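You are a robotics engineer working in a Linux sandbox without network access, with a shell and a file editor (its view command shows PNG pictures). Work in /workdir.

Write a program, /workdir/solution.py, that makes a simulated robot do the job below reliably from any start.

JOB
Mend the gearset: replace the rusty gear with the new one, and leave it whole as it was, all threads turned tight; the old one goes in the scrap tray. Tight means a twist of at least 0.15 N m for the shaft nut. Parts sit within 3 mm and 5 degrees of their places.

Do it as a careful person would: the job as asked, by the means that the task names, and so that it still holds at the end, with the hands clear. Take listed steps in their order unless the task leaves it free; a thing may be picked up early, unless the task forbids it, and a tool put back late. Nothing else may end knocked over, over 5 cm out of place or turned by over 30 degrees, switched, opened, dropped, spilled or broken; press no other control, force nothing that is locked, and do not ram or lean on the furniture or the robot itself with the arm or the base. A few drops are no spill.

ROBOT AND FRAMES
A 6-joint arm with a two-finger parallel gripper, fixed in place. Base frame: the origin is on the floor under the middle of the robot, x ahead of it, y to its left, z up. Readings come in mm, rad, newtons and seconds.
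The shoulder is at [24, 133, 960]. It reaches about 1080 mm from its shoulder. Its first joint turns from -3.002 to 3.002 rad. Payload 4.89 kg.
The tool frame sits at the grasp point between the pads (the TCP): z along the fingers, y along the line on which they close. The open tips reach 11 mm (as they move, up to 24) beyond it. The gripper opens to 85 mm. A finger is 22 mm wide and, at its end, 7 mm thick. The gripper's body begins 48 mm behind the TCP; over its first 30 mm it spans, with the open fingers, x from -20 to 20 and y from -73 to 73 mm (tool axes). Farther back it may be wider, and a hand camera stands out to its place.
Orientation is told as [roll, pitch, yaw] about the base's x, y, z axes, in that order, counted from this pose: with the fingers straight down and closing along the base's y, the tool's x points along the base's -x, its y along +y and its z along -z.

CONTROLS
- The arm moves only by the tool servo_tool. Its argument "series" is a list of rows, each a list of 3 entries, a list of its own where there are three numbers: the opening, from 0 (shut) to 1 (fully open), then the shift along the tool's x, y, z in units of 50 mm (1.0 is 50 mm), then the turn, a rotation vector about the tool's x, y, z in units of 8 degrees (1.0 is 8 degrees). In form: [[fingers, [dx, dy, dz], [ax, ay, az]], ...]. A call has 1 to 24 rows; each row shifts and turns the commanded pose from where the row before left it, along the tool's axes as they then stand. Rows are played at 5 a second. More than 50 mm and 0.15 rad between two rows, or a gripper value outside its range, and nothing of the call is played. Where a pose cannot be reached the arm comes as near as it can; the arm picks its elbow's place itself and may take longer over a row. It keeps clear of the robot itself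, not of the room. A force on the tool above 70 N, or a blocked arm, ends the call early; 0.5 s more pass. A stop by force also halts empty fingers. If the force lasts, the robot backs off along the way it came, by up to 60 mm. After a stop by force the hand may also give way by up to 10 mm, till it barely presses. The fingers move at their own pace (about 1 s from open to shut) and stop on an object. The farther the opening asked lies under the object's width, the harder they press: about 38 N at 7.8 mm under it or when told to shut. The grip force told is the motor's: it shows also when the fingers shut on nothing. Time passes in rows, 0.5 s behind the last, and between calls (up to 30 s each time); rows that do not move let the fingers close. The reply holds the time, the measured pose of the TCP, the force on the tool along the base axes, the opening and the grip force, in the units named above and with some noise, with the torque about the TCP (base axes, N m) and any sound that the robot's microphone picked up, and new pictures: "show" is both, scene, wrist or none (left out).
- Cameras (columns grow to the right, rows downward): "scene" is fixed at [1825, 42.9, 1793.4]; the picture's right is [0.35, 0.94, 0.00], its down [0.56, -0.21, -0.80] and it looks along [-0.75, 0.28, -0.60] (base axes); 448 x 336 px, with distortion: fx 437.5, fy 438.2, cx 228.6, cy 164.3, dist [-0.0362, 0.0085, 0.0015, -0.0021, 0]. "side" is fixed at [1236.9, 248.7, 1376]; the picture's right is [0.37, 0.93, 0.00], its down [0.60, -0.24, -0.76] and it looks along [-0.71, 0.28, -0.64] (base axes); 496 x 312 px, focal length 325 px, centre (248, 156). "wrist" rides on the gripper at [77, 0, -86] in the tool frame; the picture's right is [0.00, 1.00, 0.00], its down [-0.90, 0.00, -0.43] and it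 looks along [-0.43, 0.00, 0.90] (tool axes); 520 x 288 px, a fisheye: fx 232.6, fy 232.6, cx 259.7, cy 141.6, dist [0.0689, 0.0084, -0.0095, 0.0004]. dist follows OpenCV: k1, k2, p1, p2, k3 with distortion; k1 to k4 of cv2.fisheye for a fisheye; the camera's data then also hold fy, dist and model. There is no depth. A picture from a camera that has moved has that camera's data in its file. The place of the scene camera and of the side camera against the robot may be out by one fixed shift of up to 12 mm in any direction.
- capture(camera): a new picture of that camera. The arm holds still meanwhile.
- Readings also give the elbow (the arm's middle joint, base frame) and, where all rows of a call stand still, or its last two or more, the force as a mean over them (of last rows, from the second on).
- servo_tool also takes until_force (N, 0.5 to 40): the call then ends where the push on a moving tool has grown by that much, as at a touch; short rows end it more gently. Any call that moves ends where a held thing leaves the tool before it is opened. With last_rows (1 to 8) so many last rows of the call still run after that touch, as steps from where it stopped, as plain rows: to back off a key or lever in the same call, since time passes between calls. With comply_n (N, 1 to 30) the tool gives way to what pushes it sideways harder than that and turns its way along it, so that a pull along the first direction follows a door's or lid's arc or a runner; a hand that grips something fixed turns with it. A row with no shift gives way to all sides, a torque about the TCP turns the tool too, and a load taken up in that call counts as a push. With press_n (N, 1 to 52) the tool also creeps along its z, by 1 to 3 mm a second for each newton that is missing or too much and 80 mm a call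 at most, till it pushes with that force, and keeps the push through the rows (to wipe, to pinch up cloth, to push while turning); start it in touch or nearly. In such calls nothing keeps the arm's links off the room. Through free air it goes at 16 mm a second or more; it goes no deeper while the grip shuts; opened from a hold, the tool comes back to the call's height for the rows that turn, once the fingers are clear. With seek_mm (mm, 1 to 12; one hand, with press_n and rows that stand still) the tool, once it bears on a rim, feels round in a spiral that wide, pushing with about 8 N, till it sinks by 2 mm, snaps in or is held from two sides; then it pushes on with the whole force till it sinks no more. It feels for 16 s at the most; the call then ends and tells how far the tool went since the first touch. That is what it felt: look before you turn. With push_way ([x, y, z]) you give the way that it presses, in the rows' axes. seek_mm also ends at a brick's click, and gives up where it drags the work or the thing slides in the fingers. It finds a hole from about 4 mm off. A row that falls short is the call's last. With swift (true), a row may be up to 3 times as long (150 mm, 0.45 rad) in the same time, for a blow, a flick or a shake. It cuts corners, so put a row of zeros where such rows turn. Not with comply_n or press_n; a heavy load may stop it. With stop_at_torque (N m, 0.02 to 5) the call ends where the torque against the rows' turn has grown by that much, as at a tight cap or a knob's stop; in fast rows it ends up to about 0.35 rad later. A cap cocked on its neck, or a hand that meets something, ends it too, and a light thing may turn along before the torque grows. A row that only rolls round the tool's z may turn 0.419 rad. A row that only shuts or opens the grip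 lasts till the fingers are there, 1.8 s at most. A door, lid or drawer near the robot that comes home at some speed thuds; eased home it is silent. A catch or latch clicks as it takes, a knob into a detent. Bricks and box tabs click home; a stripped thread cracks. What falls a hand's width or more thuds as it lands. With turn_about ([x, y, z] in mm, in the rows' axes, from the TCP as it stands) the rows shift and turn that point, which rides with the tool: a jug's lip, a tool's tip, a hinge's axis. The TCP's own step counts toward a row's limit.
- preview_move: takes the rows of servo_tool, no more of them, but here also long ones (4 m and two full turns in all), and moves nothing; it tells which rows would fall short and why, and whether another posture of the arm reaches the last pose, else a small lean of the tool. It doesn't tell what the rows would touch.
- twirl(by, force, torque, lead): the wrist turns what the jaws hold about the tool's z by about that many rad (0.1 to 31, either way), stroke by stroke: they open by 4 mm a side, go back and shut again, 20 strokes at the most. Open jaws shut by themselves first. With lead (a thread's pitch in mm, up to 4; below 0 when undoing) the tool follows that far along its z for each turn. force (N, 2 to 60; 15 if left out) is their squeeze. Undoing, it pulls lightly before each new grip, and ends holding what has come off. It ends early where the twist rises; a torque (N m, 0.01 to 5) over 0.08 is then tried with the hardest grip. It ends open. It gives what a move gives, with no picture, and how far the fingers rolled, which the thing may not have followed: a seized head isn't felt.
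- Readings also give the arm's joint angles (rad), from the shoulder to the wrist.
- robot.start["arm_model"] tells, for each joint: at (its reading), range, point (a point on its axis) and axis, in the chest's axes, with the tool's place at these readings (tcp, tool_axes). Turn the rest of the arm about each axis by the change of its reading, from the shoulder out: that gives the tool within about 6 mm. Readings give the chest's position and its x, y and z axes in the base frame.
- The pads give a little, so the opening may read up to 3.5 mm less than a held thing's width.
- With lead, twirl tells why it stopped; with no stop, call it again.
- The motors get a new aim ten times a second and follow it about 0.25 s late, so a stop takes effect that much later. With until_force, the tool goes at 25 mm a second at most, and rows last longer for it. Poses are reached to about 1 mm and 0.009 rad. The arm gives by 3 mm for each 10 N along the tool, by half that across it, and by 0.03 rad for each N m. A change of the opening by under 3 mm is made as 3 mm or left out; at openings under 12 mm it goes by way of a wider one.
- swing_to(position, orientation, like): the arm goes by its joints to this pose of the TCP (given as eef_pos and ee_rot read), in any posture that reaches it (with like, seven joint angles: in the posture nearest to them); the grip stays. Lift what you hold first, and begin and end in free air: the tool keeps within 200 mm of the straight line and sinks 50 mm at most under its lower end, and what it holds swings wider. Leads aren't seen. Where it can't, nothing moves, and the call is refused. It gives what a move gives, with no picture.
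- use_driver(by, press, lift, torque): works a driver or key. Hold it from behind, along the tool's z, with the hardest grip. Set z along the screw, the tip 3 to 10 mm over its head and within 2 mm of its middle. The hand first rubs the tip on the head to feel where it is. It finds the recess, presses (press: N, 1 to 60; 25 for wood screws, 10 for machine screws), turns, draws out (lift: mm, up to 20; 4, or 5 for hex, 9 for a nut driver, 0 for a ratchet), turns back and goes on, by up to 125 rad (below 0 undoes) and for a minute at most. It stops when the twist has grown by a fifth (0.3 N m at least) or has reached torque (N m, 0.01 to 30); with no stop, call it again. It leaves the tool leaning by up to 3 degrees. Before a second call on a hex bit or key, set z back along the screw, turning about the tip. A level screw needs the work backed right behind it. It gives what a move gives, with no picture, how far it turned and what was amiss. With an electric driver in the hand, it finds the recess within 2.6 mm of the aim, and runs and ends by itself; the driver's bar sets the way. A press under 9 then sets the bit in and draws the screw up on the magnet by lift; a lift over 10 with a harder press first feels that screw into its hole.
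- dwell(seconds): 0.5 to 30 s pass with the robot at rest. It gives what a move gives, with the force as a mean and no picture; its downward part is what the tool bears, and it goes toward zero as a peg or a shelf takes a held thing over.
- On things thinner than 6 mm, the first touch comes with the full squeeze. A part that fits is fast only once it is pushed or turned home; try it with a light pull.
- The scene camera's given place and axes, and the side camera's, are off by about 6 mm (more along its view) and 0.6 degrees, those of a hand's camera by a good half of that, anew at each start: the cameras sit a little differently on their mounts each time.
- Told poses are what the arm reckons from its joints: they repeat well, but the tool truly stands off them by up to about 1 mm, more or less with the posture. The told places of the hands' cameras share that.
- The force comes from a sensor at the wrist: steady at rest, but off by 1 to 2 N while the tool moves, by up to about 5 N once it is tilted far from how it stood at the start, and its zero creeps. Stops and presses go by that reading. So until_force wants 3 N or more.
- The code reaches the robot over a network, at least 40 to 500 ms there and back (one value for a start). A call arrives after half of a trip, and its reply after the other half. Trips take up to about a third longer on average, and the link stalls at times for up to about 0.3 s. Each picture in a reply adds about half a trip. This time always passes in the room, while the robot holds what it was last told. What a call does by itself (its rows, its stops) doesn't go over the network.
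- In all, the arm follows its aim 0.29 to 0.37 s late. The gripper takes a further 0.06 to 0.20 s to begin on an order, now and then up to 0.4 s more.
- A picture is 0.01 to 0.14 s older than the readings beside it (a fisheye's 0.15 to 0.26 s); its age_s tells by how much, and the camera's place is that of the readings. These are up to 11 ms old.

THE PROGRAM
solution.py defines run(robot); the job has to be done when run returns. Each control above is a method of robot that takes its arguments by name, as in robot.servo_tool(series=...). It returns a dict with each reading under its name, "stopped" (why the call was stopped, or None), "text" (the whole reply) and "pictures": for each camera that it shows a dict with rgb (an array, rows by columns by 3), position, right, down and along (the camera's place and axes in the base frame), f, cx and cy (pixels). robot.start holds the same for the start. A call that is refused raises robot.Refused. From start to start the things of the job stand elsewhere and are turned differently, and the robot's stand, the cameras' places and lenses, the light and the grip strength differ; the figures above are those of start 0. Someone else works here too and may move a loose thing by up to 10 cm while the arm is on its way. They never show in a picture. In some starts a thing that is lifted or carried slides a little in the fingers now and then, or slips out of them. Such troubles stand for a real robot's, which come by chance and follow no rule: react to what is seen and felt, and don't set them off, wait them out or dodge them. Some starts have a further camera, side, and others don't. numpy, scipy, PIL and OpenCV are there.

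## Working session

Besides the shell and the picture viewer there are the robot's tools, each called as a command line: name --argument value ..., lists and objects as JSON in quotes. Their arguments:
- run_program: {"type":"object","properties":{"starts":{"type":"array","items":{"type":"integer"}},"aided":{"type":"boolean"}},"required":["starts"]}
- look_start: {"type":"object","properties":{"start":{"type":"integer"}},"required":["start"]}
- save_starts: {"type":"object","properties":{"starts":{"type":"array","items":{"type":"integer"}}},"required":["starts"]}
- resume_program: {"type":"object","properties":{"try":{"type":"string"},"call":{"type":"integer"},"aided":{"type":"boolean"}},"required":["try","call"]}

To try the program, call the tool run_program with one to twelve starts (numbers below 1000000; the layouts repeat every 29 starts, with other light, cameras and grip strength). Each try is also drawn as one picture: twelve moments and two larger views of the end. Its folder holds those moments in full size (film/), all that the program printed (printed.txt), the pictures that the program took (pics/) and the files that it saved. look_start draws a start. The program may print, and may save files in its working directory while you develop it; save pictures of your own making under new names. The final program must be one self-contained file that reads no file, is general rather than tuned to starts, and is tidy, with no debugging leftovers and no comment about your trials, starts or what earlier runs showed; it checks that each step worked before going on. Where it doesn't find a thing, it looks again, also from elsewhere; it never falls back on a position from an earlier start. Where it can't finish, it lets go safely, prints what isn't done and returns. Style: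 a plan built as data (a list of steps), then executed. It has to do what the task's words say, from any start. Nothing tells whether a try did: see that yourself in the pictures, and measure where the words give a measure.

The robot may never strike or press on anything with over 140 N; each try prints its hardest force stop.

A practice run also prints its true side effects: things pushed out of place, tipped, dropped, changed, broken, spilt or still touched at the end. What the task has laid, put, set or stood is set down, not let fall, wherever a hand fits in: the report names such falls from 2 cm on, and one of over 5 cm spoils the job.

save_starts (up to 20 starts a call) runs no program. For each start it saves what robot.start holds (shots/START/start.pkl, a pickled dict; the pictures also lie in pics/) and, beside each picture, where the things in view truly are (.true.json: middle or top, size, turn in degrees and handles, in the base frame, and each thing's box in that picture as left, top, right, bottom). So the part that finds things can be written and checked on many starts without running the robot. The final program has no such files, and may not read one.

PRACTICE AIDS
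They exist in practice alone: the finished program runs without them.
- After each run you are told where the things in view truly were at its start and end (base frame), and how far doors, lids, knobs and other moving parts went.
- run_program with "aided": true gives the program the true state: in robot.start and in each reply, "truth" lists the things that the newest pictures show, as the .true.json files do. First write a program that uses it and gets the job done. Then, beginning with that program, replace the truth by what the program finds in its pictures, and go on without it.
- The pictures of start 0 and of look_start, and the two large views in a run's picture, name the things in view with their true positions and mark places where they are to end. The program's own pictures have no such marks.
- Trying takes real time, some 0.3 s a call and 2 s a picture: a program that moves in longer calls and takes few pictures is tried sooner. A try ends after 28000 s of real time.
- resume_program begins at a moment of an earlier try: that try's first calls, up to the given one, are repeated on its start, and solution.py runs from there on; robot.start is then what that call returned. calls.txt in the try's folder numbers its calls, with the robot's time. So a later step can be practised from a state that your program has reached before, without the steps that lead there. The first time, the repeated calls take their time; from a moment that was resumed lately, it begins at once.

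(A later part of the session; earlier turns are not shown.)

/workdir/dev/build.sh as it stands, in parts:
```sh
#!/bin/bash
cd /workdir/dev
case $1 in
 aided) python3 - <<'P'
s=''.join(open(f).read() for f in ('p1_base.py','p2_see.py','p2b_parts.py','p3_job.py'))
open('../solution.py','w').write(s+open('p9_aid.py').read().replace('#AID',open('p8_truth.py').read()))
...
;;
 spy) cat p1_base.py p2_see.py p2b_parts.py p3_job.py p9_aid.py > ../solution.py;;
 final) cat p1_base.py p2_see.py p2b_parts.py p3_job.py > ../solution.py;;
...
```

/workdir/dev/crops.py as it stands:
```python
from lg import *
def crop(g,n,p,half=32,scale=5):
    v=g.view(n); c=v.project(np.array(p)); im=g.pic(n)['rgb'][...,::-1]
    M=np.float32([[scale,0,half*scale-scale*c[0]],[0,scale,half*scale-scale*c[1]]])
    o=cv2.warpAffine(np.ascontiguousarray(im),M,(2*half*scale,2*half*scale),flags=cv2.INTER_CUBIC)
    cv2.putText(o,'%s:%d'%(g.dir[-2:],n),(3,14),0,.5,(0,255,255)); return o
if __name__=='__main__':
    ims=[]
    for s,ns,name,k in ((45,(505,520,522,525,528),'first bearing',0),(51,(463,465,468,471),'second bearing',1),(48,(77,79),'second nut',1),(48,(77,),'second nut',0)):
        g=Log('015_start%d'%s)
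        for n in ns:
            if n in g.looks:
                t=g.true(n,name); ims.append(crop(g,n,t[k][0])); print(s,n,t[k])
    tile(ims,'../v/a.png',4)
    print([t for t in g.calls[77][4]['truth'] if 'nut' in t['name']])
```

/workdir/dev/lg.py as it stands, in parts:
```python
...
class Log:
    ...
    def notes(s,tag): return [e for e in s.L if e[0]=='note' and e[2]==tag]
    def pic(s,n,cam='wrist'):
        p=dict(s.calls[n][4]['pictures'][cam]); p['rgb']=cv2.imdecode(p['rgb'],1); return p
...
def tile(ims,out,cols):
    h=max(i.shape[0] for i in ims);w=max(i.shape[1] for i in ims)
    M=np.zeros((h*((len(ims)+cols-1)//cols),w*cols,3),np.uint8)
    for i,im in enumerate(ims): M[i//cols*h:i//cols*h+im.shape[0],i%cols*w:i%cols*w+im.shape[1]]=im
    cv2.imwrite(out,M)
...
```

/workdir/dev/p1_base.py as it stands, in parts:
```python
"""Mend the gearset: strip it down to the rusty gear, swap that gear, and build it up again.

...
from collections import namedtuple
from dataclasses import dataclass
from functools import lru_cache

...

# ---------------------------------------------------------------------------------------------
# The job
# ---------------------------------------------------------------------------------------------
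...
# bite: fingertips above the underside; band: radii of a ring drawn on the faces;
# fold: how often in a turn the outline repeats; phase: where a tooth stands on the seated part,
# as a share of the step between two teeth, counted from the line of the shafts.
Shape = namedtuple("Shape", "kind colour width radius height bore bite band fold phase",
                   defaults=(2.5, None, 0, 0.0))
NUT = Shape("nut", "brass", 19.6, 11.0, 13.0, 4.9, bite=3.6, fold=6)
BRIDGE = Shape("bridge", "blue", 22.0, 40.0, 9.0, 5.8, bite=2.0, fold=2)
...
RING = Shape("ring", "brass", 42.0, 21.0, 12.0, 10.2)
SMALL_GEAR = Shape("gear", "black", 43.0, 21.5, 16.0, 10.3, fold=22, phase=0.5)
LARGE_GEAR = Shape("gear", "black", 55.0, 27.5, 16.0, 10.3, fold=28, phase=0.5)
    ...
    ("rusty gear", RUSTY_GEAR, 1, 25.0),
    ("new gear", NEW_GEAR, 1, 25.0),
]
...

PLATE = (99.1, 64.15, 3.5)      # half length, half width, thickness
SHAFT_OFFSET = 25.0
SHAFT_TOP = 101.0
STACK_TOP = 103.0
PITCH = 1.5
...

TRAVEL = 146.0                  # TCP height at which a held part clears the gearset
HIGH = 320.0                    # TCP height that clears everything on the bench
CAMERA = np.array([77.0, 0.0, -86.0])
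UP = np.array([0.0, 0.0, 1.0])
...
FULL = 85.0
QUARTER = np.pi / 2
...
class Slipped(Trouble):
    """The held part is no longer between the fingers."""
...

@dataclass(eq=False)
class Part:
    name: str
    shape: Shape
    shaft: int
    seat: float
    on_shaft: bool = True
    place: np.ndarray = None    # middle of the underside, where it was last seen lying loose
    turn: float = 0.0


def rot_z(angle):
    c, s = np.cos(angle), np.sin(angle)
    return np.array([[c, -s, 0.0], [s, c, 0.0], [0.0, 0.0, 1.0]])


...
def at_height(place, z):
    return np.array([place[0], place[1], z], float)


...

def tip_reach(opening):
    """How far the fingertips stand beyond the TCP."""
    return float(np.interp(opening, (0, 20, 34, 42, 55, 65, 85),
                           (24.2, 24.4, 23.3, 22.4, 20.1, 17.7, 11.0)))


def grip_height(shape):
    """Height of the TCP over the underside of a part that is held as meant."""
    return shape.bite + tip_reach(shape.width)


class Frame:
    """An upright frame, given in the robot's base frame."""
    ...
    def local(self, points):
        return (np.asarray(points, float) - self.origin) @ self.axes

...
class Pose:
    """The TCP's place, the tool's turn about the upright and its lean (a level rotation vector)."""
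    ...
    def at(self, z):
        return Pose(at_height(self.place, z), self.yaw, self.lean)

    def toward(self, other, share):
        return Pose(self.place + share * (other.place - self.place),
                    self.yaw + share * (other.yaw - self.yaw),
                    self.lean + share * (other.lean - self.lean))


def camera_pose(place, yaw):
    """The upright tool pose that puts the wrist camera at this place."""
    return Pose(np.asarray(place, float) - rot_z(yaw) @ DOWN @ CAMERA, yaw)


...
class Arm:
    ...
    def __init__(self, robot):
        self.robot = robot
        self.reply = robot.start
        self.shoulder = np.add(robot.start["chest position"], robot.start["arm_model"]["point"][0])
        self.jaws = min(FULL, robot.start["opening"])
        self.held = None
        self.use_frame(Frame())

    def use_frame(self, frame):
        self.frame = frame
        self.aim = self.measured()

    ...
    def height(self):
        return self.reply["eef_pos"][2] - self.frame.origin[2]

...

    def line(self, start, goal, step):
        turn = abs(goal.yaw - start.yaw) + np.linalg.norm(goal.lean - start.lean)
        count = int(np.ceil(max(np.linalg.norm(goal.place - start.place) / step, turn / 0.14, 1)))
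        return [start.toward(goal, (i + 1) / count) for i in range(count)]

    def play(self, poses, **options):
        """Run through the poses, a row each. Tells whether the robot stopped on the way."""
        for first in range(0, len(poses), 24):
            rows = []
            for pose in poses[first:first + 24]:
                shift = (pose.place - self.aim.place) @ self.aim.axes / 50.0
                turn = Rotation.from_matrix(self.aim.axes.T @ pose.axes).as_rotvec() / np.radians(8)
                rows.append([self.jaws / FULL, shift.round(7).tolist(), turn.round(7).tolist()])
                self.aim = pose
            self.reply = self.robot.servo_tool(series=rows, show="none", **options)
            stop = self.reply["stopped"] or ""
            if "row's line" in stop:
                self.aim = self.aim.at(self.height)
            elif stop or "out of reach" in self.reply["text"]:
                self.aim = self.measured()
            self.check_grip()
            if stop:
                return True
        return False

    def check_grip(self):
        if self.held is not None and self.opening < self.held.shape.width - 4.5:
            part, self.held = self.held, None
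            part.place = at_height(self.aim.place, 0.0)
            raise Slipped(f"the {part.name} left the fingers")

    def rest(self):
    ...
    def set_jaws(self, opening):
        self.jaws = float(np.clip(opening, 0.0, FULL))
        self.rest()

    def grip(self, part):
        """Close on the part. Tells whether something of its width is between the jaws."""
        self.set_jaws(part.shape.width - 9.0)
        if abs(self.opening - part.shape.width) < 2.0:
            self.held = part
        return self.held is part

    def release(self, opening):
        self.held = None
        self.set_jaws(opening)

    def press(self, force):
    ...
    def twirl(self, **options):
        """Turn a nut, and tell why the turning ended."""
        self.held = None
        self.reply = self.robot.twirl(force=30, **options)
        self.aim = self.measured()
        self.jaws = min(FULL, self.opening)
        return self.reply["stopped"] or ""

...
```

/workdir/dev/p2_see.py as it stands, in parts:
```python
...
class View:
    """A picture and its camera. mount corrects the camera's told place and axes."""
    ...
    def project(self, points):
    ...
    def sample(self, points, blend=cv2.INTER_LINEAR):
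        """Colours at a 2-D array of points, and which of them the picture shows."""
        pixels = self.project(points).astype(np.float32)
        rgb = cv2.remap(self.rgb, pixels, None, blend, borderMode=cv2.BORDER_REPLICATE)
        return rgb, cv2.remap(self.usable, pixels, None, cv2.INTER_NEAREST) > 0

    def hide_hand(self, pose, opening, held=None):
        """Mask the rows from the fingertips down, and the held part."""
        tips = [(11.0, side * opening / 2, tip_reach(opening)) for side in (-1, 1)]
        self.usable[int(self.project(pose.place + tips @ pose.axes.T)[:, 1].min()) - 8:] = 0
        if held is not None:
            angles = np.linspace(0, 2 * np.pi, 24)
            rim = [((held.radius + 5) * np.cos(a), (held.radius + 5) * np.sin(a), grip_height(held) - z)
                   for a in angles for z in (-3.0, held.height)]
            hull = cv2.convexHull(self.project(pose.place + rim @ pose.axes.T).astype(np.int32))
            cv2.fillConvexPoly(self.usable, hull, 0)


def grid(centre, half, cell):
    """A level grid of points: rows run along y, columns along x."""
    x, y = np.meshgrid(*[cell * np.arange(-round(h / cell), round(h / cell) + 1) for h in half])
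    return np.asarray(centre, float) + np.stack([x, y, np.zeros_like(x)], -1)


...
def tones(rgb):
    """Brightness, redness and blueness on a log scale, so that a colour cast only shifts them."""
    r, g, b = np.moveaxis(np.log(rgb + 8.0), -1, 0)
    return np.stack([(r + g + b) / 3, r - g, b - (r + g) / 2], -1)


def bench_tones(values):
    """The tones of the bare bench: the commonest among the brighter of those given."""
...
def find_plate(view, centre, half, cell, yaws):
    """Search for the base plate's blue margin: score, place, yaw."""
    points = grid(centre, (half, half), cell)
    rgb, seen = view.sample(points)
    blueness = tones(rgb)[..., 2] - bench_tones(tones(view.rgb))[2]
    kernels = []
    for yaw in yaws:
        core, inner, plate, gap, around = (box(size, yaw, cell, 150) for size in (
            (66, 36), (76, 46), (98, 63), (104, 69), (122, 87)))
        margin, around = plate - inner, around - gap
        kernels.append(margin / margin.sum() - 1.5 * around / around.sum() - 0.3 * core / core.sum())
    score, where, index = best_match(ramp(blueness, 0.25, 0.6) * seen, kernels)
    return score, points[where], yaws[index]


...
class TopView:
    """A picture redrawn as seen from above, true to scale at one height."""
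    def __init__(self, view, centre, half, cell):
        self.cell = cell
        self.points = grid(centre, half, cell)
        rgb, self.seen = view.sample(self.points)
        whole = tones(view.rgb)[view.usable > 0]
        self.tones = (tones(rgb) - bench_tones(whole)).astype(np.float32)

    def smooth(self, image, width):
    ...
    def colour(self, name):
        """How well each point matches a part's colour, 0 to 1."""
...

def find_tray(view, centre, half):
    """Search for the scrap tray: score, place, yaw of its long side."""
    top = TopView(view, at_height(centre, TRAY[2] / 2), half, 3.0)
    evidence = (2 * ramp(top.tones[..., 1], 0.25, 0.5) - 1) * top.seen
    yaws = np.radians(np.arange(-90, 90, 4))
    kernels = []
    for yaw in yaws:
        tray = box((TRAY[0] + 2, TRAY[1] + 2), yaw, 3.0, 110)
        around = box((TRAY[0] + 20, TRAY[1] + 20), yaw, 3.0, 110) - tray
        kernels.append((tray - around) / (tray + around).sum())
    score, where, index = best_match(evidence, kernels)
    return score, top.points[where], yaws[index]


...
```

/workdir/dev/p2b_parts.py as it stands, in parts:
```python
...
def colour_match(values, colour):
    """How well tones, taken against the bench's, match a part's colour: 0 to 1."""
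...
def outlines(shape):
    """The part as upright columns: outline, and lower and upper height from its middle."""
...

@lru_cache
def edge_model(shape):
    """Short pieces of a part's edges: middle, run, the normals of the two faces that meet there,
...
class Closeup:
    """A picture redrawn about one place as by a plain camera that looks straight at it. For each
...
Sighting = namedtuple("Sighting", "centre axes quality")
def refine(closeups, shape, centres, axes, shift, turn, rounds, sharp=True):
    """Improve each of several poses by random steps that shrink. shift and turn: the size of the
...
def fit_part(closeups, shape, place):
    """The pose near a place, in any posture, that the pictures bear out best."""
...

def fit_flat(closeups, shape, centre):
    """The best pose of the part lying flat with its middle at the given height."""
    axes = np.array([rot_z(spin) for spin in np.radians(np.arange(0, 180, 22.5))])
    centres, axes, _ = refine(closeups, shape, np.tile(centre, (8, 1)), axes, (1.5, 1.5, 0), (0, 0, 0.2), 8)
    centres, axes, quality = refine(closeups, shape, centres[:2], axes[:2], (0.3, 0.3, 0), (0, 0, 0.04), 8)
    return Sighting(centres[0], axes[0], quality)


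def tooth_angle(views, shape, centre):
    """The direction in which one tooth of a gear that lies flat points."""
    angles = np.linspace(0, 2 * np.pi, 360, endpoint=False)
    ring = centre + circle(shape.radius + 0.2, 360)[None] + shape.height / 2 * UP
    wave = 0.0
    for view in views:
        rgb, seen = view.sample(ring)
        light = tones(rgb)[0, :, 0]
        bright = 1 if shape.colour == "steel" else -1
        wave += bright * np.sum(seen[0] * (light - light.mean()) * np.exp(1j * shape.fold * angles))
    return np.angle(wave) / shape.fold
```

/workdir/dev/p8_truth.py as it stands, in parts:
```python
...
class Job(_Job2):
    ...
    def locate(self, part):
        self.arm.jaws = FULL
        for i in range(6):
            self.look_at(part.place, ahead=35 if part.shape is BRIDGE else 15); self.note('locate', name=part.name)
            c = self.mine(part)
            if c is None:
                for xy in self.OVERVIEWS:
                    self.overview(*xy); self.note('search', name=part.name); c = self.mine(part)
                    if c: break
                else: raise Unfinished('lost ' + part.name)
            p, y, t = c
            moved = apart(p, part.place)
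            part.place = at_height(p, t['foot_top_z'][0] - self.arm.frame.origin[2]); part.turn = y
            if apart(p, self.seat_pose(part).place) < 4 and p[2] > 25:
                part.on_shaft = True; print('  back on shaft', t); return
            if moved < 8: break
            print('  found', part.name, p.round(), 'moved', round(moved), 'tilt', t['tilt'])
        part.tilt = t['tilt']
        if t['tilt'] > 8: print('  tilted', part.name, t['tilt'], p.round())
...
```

View /workdir/v/a.png

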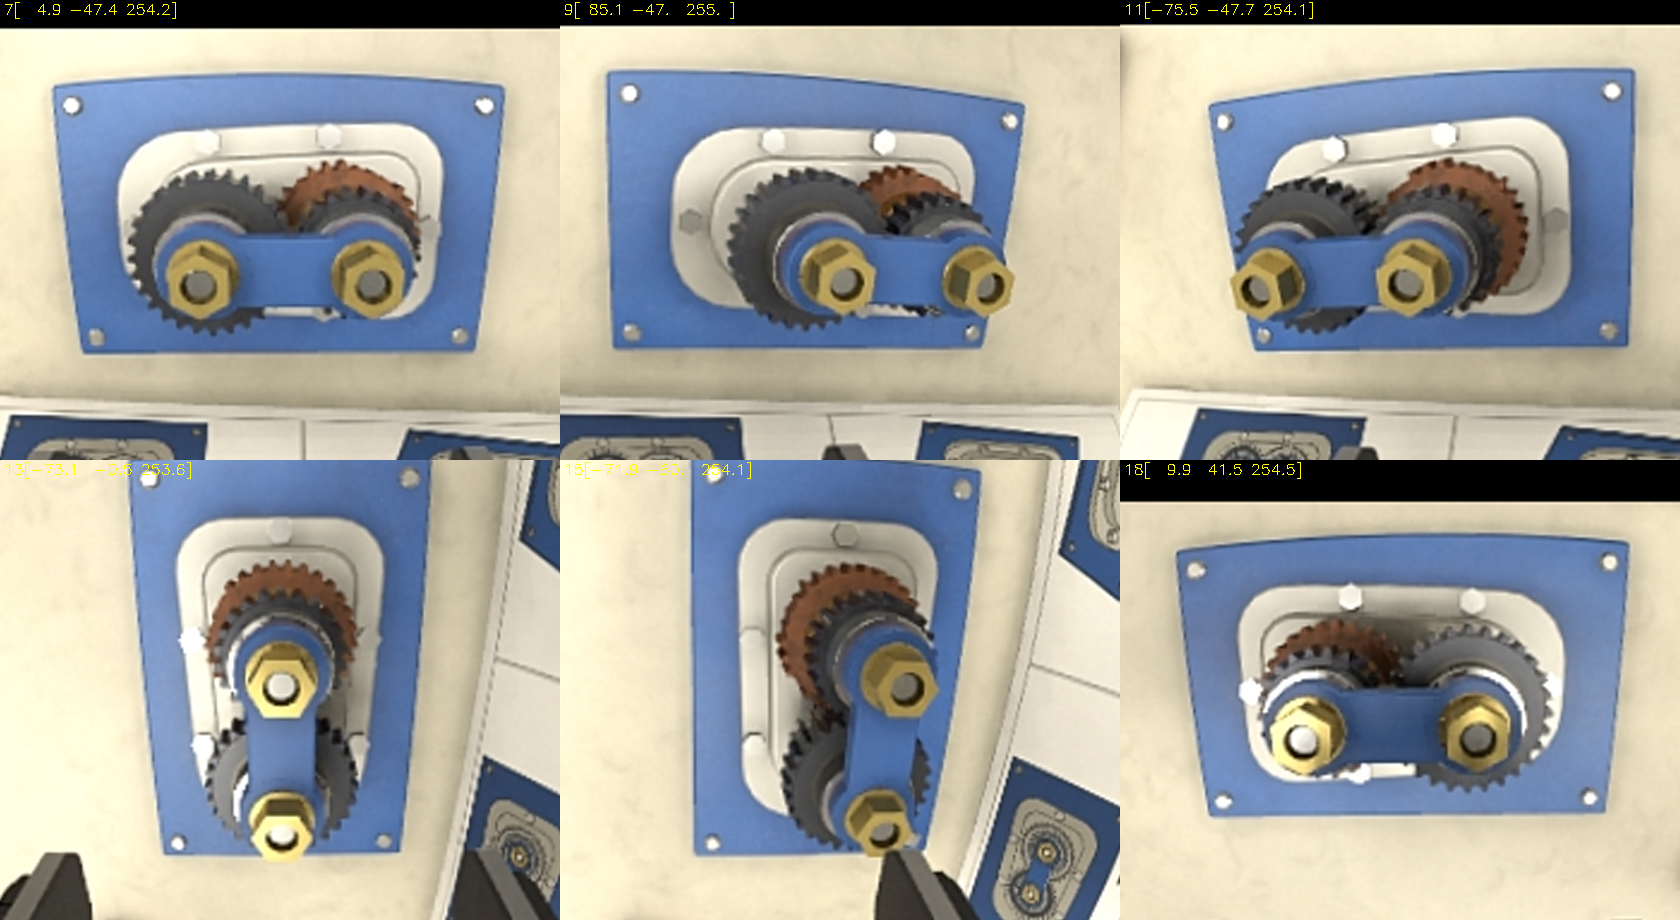

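```bash
cd /workdir/dev; cat > /tmp/h.py <<'E'
import sys; sys.path.insert(0,'/workdir/dev')
from crops import *
g=Log('015_start52')
# views with the stack stripped
C=[e for e in g.notes('check') if e[3]['name'] in('rusty gear','new gear')]
print([(e[1],e[3]['what']) for e in C])
ims=[]
for z in (8,12,16,20,24):
  row=[]
  for n in (9,11,18):
    v=View(g.pic(n),g.F,g.mount); P=grid((0,0,z),(85,55),0.5); rgb,_=v.sample(P,cv2.INTER_CUBIC)
    row.append(np.clip(rgb.mean(2),0,255))
  o=np.ascontiguousarray(np.dstack(row).astype(np.uint8)); o=cv2.resize(o,None,fx=1.6,fy=1.6); cv2.putText(o,'z=%d'%z,(3,14),0,.5,(0,255,255)); ims.append(o)
n=C[4][1]; ims.append(crop(g,n,(0,0,25),half=90,scale=2))
tile(ims,'../v/a.png',3)
for t in g.calls[9][4]['truth']: print(t['name'],g.F.local(t['centre']),t['size'],np.array(t['foot_top_z'])-720)
E
python3 /tmp/h.py
```

```text
[(290, 'above'), (293, 'near'), (298, 'gripped'), (303, 'lifted'), (310, 'over spot'), (314, 'down'), (324, 'above'), (327, 'near'), (332, 'gripped'), (335, 'lifted'), (338, 'over shaft'), (345, 'slid'), (354, 'put on')]
small silver gear [24.9 -0.1 33. ] [41.0, 41.0, 16.0] [25. 41.]
new gear [-243.1  -15.9    8. ] [57.0, 57.0, 16.0] [ 0. 16.]
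brass synchro ring [-25.1  -0.1  47. ] [42.0, 42.0, 12.0] [41. 53.]
large black gear [24.9 -0.1 61. ] [55.0, 55.0, 16.0] [53. 69.]
small black gear [-25.1  -0.1  61. ] [43.0, 43.0, 16.0] [53. 69.]
ball bearing [-25.1  -0.1  75. ] [35.0, 35.0, 12.0] [69. 81.]
ball bearing [24.9 -0.1 75. ] [35.0, 35.0, 12.0] [69. 81.]
bridge plate [-0.1 -0.1 85. ] [80.0, 30.0, 9.0] [81. 90.]
shaft nut [-25.1  -0.1  96. ] [22.0, 20.0, 13.0] [ 90. 103.]
shaft nut [24.9 -0.1 96. ] [22.0, 20.0, 13.0] [ 90. 103.]
rusty gear [-25.1  -0.1  33. ] [57.0, 57.0, 16.0] [25. 41.]Traceback (most recent call last):
  File "/tmp/h.py", line 16, in <module>
    for t in g.calls[9][4]['truth']: print(t['name'],g.F.local(t['centre']),t['size'],np.array(t['foot_top_z'])-720)
                                                               ~^^^^^^^^^^
KeyError: 'centre'
```

View /workdir/v/a.png

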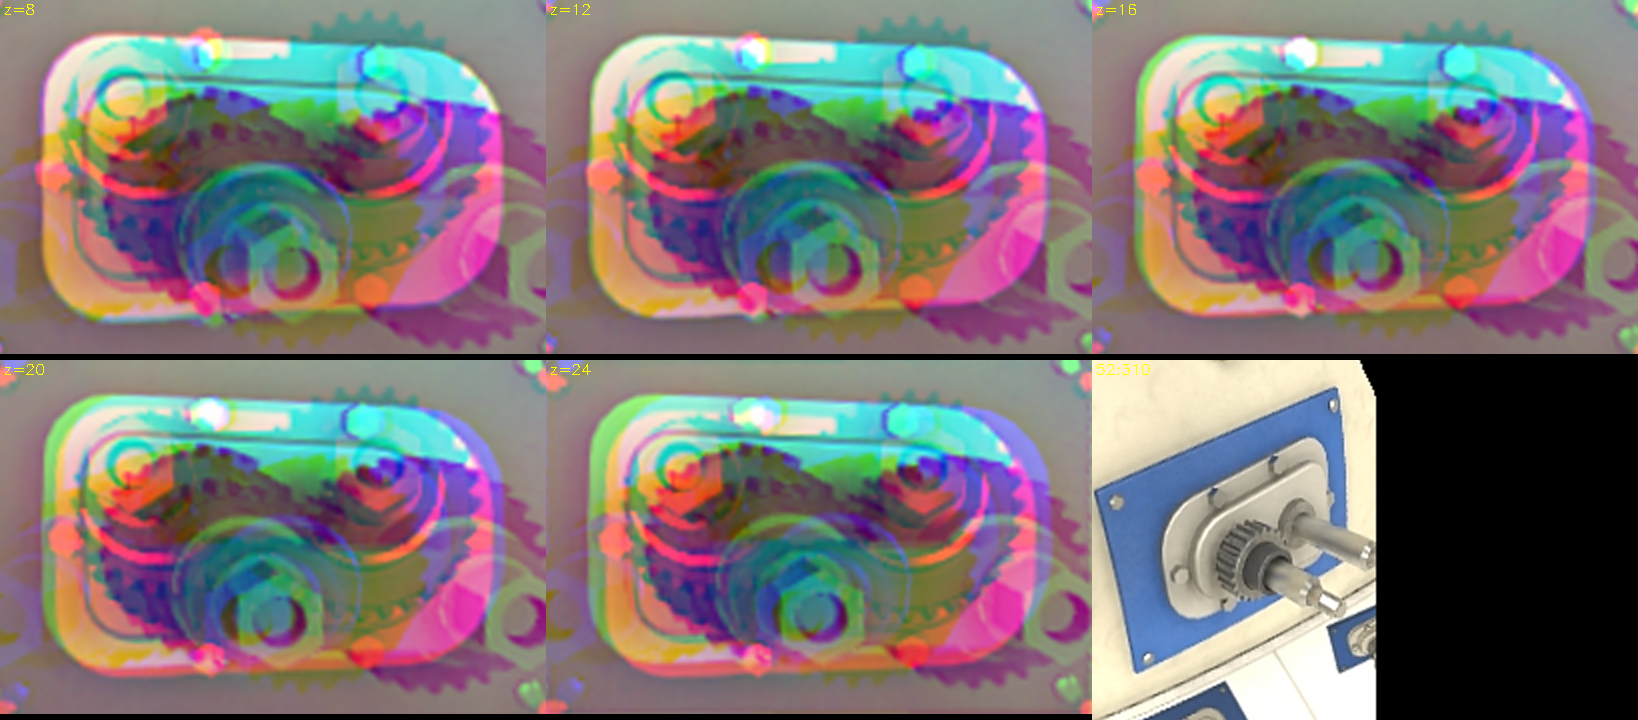

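```bash
cd /workdir/dev; mkdir -p old && cp p*.py old/ && python3 - <<'E'
s=open('p1_base.py').read()
def rep(a,b,cnt=1):
    global s
    assert s.count(a)==cnt,(a,s.count(a))
    s=s.replace(a,b)
rep('''# fold: how often in a turn the outline repeats; phase: where a tooth stands on the seated part,
# as a share of the step between two teeth, counted from the line of the shafts.
Shape = namedtuple("Shape", "kind colour width radius height bore bite band fold phase",
                   defaults=(2.5, None, 0, 0.0))''','''# fold: how often in a turn the outline repeats.
Shape = namedtuple("Shape", "kind colour width radius height bore bite band fold", defaults=(2.5, None, 0))''')
rep(', phase=0.5','',2)
rep('''PLATE = (99.1, 64.15, 3.5)      # half length, half width, thickness
SHAFT_OFFSET = 25.0
SHAFT_TOP = 101.0
''','''PLATE = (99.1, 64.15, 3.5)      # half length, half width, height
HOUSING = [(72.0, 44.0, 13.0), (60.0, 32.0, 21.0)]
SHAFT_OFFSET = 25.0
SHAFT_RADIUS = 8.5
SHAFT_TOP = 101.0
KEPT_ON = [(20.5, 41.0), (13.0, 53.0)]      # radius and top of the silver gear and its spacer
''')
rep('''TRAVEL = 146.0                  # TCP height at which a held part clears the gearset
''','''LOOSE_TOP = 30.0                # no loose thing on the bench is higher
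TRAVEL = 146.0                  # TCP height at which the hand clears the gearset
''')
rep('''@dataclass(eq=False)
class Part:
    name: str
    shape: Shape
    shaft: int
    seat: float
    on_shaft: bool = True
    place: np.ndarray = None    # middle of the underside, where it was last seen lying loose
    turn: float = 0.0
''','''class State(Enum):
    MOUNTED = auto()    # on its shaft
    FLAT = auto()       # lying on the bench, the right way up
    UNSURE = auto()     # on the bench, in a posture not yet seen
    DROPPED = auto()    # anywhere, and to be laid out afresh


@dataclass(eq=False)
class Part:
    name: str
    shape: Shape
    shaft: int
    seat: float
    state: State = State.MOUNTED
    centre: np.ndarray = None       # where it was last seen or left; its third axis is its bore's
    axes: np.ndarray = None
    missed_at: tuple = ()           # places where the fingers did not find it

    def mount(self):
        self.state, self.axes = State.MOUNTED, np.eye(3)
        self.centre = np.array([self.shaft * SHAFT_OFFSET, 0.0, self.seat + self.shape.height / 2])
''')
rep('from functools import lru_cache','from enum import Enum, auto\nfrom functools import lru_cache')
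rep('''def tip_reach(opening):''','''def heading(axes):
    return float(np.arctan2(axes[1, 0], axes[0, 0]))


def tip_reach(opening):''')
rep('''    def toward(self, other, share):''','''    def raised(self, by):
        return self.at(self.place[2] + by)

    def toward(self, other, share):''')
rep('''def camera_pose(place, yaw):''','''def tipped_pose(place, yaw, angle):
    """A pose that leans about the line on which the fingers close; above 0 the camera goes up."""
    return Pose(place, yaw, angle * rot_z(yaw)[:2, 1])


def camera_pose(place, yaw):''')
rep('''        self.held = None
        self.use_frame(Frame())''','''        self.held = None
        self.hold = None            # centre and axes of the held part in the tool's frame
        self.use_frame(Frame())''')
rep('''    def line(self, start, goal, step):''','''    def can_pass(self, poses):
        """Ask the robot whether it could go through these poses from where it is."""
        rows = [self.row(a, b) for a, b in zip([self.aim, *poses], poses)]
        try:
            return "fall short" not in self.robot.preview_move(series=rows)["text"]
        except self.robot.Refused:
            return False

    def row(self, start, goal):
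        shift = (goal.place - start.place) @ start.axes / 50.0
        turn = Rotation.from_matrix(start.axes.T @ goal.axes).as_rotvec() / np.radians(8)
        return [self.jaws / FULL, shift.round(7).tolist(), turn.round(7).tolist()]

    def line(self, start, goal, step):''')
rep('''    def can_pass(self, poses):
        """Ask the robot whether it could go through these poses from where it is."""
        rows = [self.row(a, b) for a, b in zip([self.aim, *poses], poses)]
''','''    def can_pass(self, poses):
        """Ask the robot whether it could go through these poses from where it is."""
        stops = [self.aim]
        for pose in poses:
            stops += [stops[-1].toward(pose, share) for share in (1 / 3, 2 / 3, 1)]
        rows = [self.row(a, b) for a, b in zip(stops, stops[1:])]
''')
rep('''                shift = (pose.place - self.aim.place) @ self.aim.axes / 50.0
                turn = Rotation.from_matrix(self.aim.axes.T @ pose.axes).as_rotvec() / np.radians(8)
                rows.append([self.jaws / FULL, shift.round(7).tolist(), turn.round(7).tolist()])
''','''                rows.append(self.row(self.aim, pose))
''')
rep('''        if self.held is not None and self.opening < self.held.shape.width - 4.5:
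            part, self.held = self.held, None
            part.place = at_height(self.aim.place, 0.0)
            raise Slipped(f"the {part.name} left the fingers")
''','''        part = self.held
        if part is not None and self.opening < self.jaws + 4.0:
            self.give_up()
            part.state = State.DROPPED
            raise Slipped(f"the {part.name} left the fingers")

    def take(self, part):
        self.held, part.missed_at = part, ()
        self.hold = (part.centre - self.aim.place) @ self.aim.axes, self.aim.axes.T @ part.axes

    def give_up(self):
        """The part stays behind where the hand has it now."""
        part, self.held = self.held, None
        if part is not None:
            part.centre, part.axes = self.aim.place + self.aim.axes @ self.hold[0], self.aim.axes @ self.hold[1]
''')
rep('''    def grip(self, part):
        """Close on the part. Tells whether something of its width is between the jaws."""
        self.set_jaws(part.shape.width - 9.0)
        if abs(self.opening - part.shape.width) < 2.0:
            self.held = part
        return self.held is part

    def release(self, opening):
        self.held = None
        self.set_jaws(opening)
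''','''    def grip(self, part, width, doubt):
        """Close on the part. Tells whether something of about this width is between the jaws."""
        self.set_jaws(width - 9.0)
        if self.opening > self.jaws + 5.0 and self.opening < width + doubt:
            self.take(part)
        return self.held is part

    def release(self, gap):
        """Open the jaws by this much more than they stand."""
        self.give_up()
        self.set_jaws(self.opening + gap)
''')
rep('''        self.held = None
        self.reply = self.robot.twirl(''','''        self.give_up()
        self.reply = self.robot.twirl(''')
open('p1_base.py','w').write(s)
E
grep -n "colour(" p*.py
```

```text
p2_see.py:203:    def colour(self, name):
```

```bash
cd /workdir/dev; python3 - <<'E'
s=open('p2_see.py').read()
def rep(a,b,cnt=1):
    global s
    assert s.count(a)==cnt,(a,s.count(a))
    s=s.replace(a,b)
i=s.index('    def colour(self, name):'); j=s.index('def find_tray(')
s=s[:i].rstrip()+'\n\n\n'+s[j:]
i=s.index('# ---------------------------------------------------------------------------------------------\n# The bench')
s=s[:i].rstrip()+'\n\n'
rep('''    def hide_hand(self, pose, opening, held=None):
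        """Mask the rows from the fingertips down, and the held part."""
        tips = [(11.0, side * opening / 2, tip_reach(opening)) for side in (-1, 1)]
        self.usable[int(self.project(pose.place + tips @ pose.axes.T)[:, 1].min()) - 8:] = 0
        if held is not None:
            angles = np.linspace(0, 2 * np.pi, 24)
            rim = [((held.radius + 5) * np.cos(a), (held.radius + 5) * np.sin(a), grip_height(held) - z)
                   for a in angles for z in (-3.0, held.height)]
            hull = cv2.convexHull(self.project(pose.place + rim @ pose.axes.T).astype(np.int32))
            cv2.fillConvexPoly(self.usable, hull, 0)
''','''    def hide_hand(self, pose, opening):
        """Mask the rows from the fingertips down."""
        tips = [(11.0, side * opening / 2, tip_reach(opening)) for side in (-1, 1)]
        self.usable[int(self.project(pose.place + tips @ pose.axes.T)[:, 1].min()) - 8:] = 0
        self.bench = bench_tones(tones(self.rgb)[self.usable > 0])

    def without(self, bodies):
        """This view with some convex bodies, each given by points on its skin, masked out."""
        view = copy(self)
        view.usable = self.usable.copy()
        for points in bodies:
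            pixels = self.project(points)
            pixels = pixels[pixels[:, 0] > -1000].astype(np.int32)
            if len(pixels):
                hull = cv2.convexHull(pixels)
                cv2.fillConvexPoly(view.usable, hull, 0)
                cv2.polylines(view.usable, [hull], True, 0, 5)
        return view
''')
rep('''        whole = tones(view.rgb)[view.usable > 0]
        self.tones = (tones(rgb) - bench_tones(whole)).astype(np.float32)
''','''        self.tones = (tones(rgb) - view.bench).astype(np.float32)
''')
rep("- bench_tones(tones(view.rgb))[2]","- view.bench[2]")
open('p2_see.py','w').write(s)

s=open('p1_base.py').read()
rep('from dataclasses import dataclass','from copy import copy\nfrom dataclasses import dataclass')
rep('from functools import lru_cache','from functools import lru_cache\nfrom itertools import islice, product')
open('p1_base.py','w').write(s)

s=open('p2b_parts.py').read()
rep('''@lru_cache
def edge_model''','''def skin(shape, centre, axes):
    """Points all over a part."""
    points = [scale * outline + z * UP for outline, *heights in outlines(shape)
              for z in heights for scale in (1.0, 0.4)]
    return centre + np.concatenate(points) @ axes.T


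@lru_cache
def edge_model''')
i=s.index('def fit_flat('); j=s.index('def tooth_angle(')
s=s[:i]+'''def fit_resting(closeups, shape, place, tilt=0.0):
    """The best pose of the part, with its bore so tilted, resting on the level of a place."""
    axes = Rotation.from_euler("ZYZ", [(way, tilt, 0.0) for way in np.radians(np.arange(0, 360, 22.5))]).as_matrix()
    centre = place - skin(shape, 0.0, axes[0])[:, 2].min() * UP
    centres = np.tile(centre, (len(axes), 1))
    centres, axes, _ = refine(closeups, shape, centres, axes, (2.5, 2.5, 0), (0, 0, 0.2), 8)
    centres, axes, quality = refine(closeups, shape, centres[:3], axes[:3], (0.4, 0.4, 0), (0, 0, 0.05), 8)
    return Sighting(centres[0], axes[0], quality)


def identify(views, shape, place):
    """How the part lies, if it is near this place."""
    free = fit_part([Closeup(view, place, shape) for view in views], shape, place)
    if free.centre[2] > shape.radius + 8:
        return free
    closeups = [Closeup(view, free.centre, shape) for view in views]
    tilts = (0.0, QUARTER, np.pi) if shape is NUT else (0.0, QUARTER)
    resting = max((fit_resting(closeups, shape, at_height(free.centre, 0.0), tilt) for tilt in tilts),
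                  key=lambda seen: seen.quality)
    return resting if resting.quality > 0.8 * free.quality else free


'''+s[j:]
open('p2b_parts.py','w').write(s)
E
cat > p2c_bench.py <<'E'


# ---------------------------------------------------------------------------------------------
# The bench
# ---------------------------------------------------------------------------------------------

def hand_points(opening):
    """Points on the skin of the hand, its camera and the wrist, in the tool's frame."""
    half, tip = opening / 2, tip_reach(opening)
    layers = [(0, 11, half + 7), (12, 11, half + 10), (28, 11, half + 17), (42, 14, min(74, half + 34)),
              (58, 20, 74), (85, 20, 74), (100, 40, 45), (135, 42, 42), (170, 45, 45), (210, 50, 50),
              (260, 60, 60), (320, 60, 60)]
    points = [(x * wide, side * y, tip - up) for up, wide, span in layers for x in (-1, 0, 1) for side in (-1, 1)
              for y in ((half, span) if up < 50 else np.linspace(0, span, 4))]
    points += [(x, y, z) for x in (50, 78, 105) for y in (-26, 0, 26) for z in (-66, -115)]
    return np.array(points, float)


class Bench:
    """What stands on the bench, as a map of heights."""

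    CELL = 2.0
    HALF = (520.0, 320.0)
    LEVELS = np.array([0, 3.5, 13, 21, 30, 41, 53, 69, 81, 90, 103, 135, 170, 215, 270])

    def __init__(self, parts):
        self.parts = parts
        self.points = grid((0, 0, 0), self.HALF, self.CELL)
        self.x, self.y = self.points[..., 0], self.points[..., 1]
        self.plate = self.oblong(*PLATE[:2])
        self.busy = np.ones(self.x.shape, bool)
        self.red = np.zeros(self.x.shape, bool)
        self.beyond = np.zeros(self.x.shape, bool)
        self.tall = np.zeros(self.x.shape)

    def oblong(self, half_x, half_y):
        return (abs(self.x) <= half_x) & (abs(self.y) <= half_y)

    def disc(self, place, radius):
        return (self.x - place[0]) ** 2 + (self.y - place[1]) ** 2 <= radius ** 2

    def cells(self, places):
        """Rows and columns of the cells under some places."""
        index = np.rint((np.asarray(places)[..., :2] + self.HALF) / self.CELL).astype(int)
        return np.clip(index[..., 1], 0, self.x.shape[0] - 1), np.clip(index[..., 0], 0, self.x.shape[1] - 1)

    def room(self, blocked):
        return np.minimum(cv2.distanceTransform((~blocked).astype(np.uint8), cv2.DIST_L2, 5), 500) * self.CELL

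    def widened(self, heights, by):
        size = 2 * int(np.ceil(by / self.CELL)) + 1
        return cv2.dilate(heights, cv2.getStructuringElement(cv2.MORPH_ELLIPSE, (size, size)))

    def update(self, view):
        top = TopView(view, (0, 0, 0), self.HALF, self.CELL)
        shown = ndimage.binary_erosion(top.seen, iterations=2) & self.disc(view.place, view.place[2])
        shown &= ~self.behind_gearset(view)
        self.busy[shown] = top.busy(2.0)[shown] > 0.5
        self.red[shown] = top.tones[shown, 1] > 0.5

    def behind_gearset(self, view):
        """The cells that the gearset covers in this view."""
        corners = [(x * half_x, y * half_y, top) for x in (-1, 1) for y in (-1, 1)
                   for half_x, half_y, top in ((58, 33, 0), (58, 33, 69), (46, 21, STACK_TOP))]
        rays = corners - view.place
        shadow = view.place + rays * (view.place[2] / -rays[:, 2:])
        mask = np.zeros(self.x.shape, np.uint8)
        cv2.fillConvexPoly(mask, cv2.convexHull(np.int32((shadow[:, :2] + self.HALF) / self.CELL)), 1)
        return mask > 0

    def things(self):
        """The cells that loose things, the bench's edges and the unseen take up."""
        busy = ndimage.binary_opening(self.busy & (self.room(self.plate) > 7), border_value=1)
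        bare, _ = ndimage.label(~ndimage.binary_closing(busy, iterations=2, border_value=1))
        return bare != 1 + np.bincount(bare.ravel(), minlength=2)[1:].argmax()

    def note_bounds(self):
        """Broad things are no part of the bench. Behind the gearset they may be tall, and are
        taken for steep slopes."""
        things = self.things()
        areas, _ = ndimage.label(self.room(things) > 14)
        things |= self.room((areas > 0) & (areas != areas[self.plate].max())) < 18
        things &= self.room(self.red) > 12
        self.beyond = self.room(self.room(~things) > 42) < 46
        self.tall = np.where(self.beyond & (self.y > 0), np.minimum(2.2 * self.room(~self.beyond) + 10, 270), 0.0)

    def fixed(self):
        """The heights of the gearset, as it stands now, and of the tall things."""
        solids = [(self.oblong(half_x, half_y), top) for half_x, half_y, top in (PLATE, *HOUSING)]
        solids += [(self.disc((x, 0), SHAFT_RADIUS), SHAFT_TOP) for x in (-SHAFT_OFFSET, SHAFT_OFFSET)]
        other_shaft = (-self.parts["rusty gear"].shaft * SHAFT_OFFSET, 0)
        solids += [(self.disc(other_shaft, radius), top) for radius, top in KEPT_ON]
        for part in self.parts.values():
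            if part.state is State.MOUNTED:
                shape = part.shape
                area = self.oblong(shape.radius, 15) if shape is BRIDGE else self.disc(part.centre, shape.radius)
                solids.append((area, part.seat + shape.height))
        heights = self.tall.copy()
        for area, top in solids:
            heights[area] = np.maximum(heights[area], top)
        return heights

    def clearance(self, spare=None):
        """A function that tells how much room to the sides some points have. spare: cells of
        loose things that are not to count."""
        things = self.things() if spare is None else self.things() & ~spare
        heights = np.maximum(self.fixed(), things * LOOSE_TOP)
        rooms = np.array([self.room(heights > level) for level in self.LEVELS])

        def room_of(points):
            level = np.searchsorted(self.LEVELS, points[:, 2] - 0.5) - 1
            return 0.0 if level.min() < 0 else min(40.0, rooms[(level, *self.cells(points))].min())

        return room_of

    def free_spots(self, shape):
        """Places to lay a part down with room for the fingers, the best first."""
        room = self.room(self.things() | self.plate)
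        if shape is BRIDGE:
            room = ndimage.minimum_filter1d(room, int(2 * SHAFT_OFFSET / self.CELL), axis=1)
        cramped = np.maximum(shape.width / 2 + 36 - room, 0)
        exposed = np.maximum(85 - self.room(self.beyond), 0)
        cost = np.hypot(self.x, 2 * np.maximum(self.y + 115, 0)) + 40 * cramped + 8 * exposed
        cost[(room < shape.width / 2 + 14) | (self.y > 20)] = np.inf
        while np.isfinite(cost.min()):
            best = self.points[np.unravel_index(cost.argmin(), cost.shape)]
            yield best
            cost[self.disc(best, 25)] = np.inf

    def likely_places(self, views, part, centre, reach):
        """Places within reach of a centre that show the part's colour in all views, the likeliest
        first. The known places of other things of that colour are left out."""
        shape = part.shape
        others = [skin(other.shape, other.centre, other.axes) for other in self.parts.values()
                  if other is not part and other.centre is not None and other.shape.colour == shape.colour]
        if shape is BRIDGE:
            others.append(np.array([(x * PLATE[0], y * PLATE[1], 0.0) for x in (-1, 1) for y in (-1, 1)]))
        views = [view.without(others) for view in views]
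        ceiling = self.widened(self.fixed(), shape.radius) + shape.radius + 6
        sought = self.disc(centre, reach) & ~self.beyond
        best, level = np.zeros(self.x.shape), np.zeros(self.x.shape)
        for z in np.arange(shape.height / 2, STACK_TOP + 15, 8.0):
            allowed = sought & (z < ceiling)
            if not allowed.any():
                break
            window = ndimage.find_objects(self.widened(allowed.astype(np.uint8), 30))[0]
            score = allowed[window] * self.colour_score(views, shape, window, z)
            level[window][score > best[window]] = z
            best[window] = np.maximum(best[window], score)
        while best.max() > 0.12:
            cell = np.unravel_index(best.argmax(), best.shape)
            yield self.points[cell] + level[cell] * UP
            best[self.disc(self.points[cell], shape.radius + 8)] = 0.0

    def colour_score(self, views, shape, window, z):
        """How much a patch of the part's size and colour stands out at one height."""
        total, weight = 0.0, 0.5
        for view in views:
            rgb, seen = view.sample(self.points[window] + z * UP)
            seen = np.float32(seen & ~self.beyond[window])
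            layers = np.dstack([seen * colour_match(tones(rgb) - view.bench, shape.colour), seen]).astype(np.float32)
            near, far = (cv2.GaussianBlur(layers, (0, 0), scale * shape.width / self.CELL) for scale in (0.27, 0.6))
            contrast = near[..., 0] / (near[..., 1] + 0.2) - far[..., 0] / (far[..., 1] + 0.2)
            total = total + near[..., 1] * np.sqrt(np.maximum(contrast, 0.0))
            weight = weight + near[..., 1]
        return total / weight

E
sed -i 's/p2b_parts.py p3_job.py/p2b_parts.py p2c_bench.py p3_job.py/g; s/'"'"'p2b_parts.py'"'"','"'"'p3_job.py'"'"'/'"'"'p2b_parts.py'"'"','"'"'p2c_bench.py'"'"','"'"'p3_job.py'"'"'/' build.sh; cat build.sh
```

```text
#!/bin/bash
cd /workdir/dev
case $1 in
 aided) python3 - <<'P'
s=''.join(open(f).read() for f in ('p1_base.py','p2_see.py','p2b_parts.py','p2c_bench.py','p3_job.py'))
open('../solution.py','w').write(s+open('p9_aid.py').read().replace('#AID',open('p8_truth.py').read()))
P
;;
 spy) cat p1_base.py p2_see.py p2b_parts.py p2c_bench.py p3_job.py p9_aid.py > ../solution.py;;
 final) cat p1_base.py p2_see.py p2b_parts.py p2c_bench.py p3_job.py > ../solution.py;;
esac
cat p1_base.py p2_see.py p2b_parts.py p2c_bench.py p3_job.py > core.py
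python3 -m py_compile ../solution.py && wc -l ../solution.py
```

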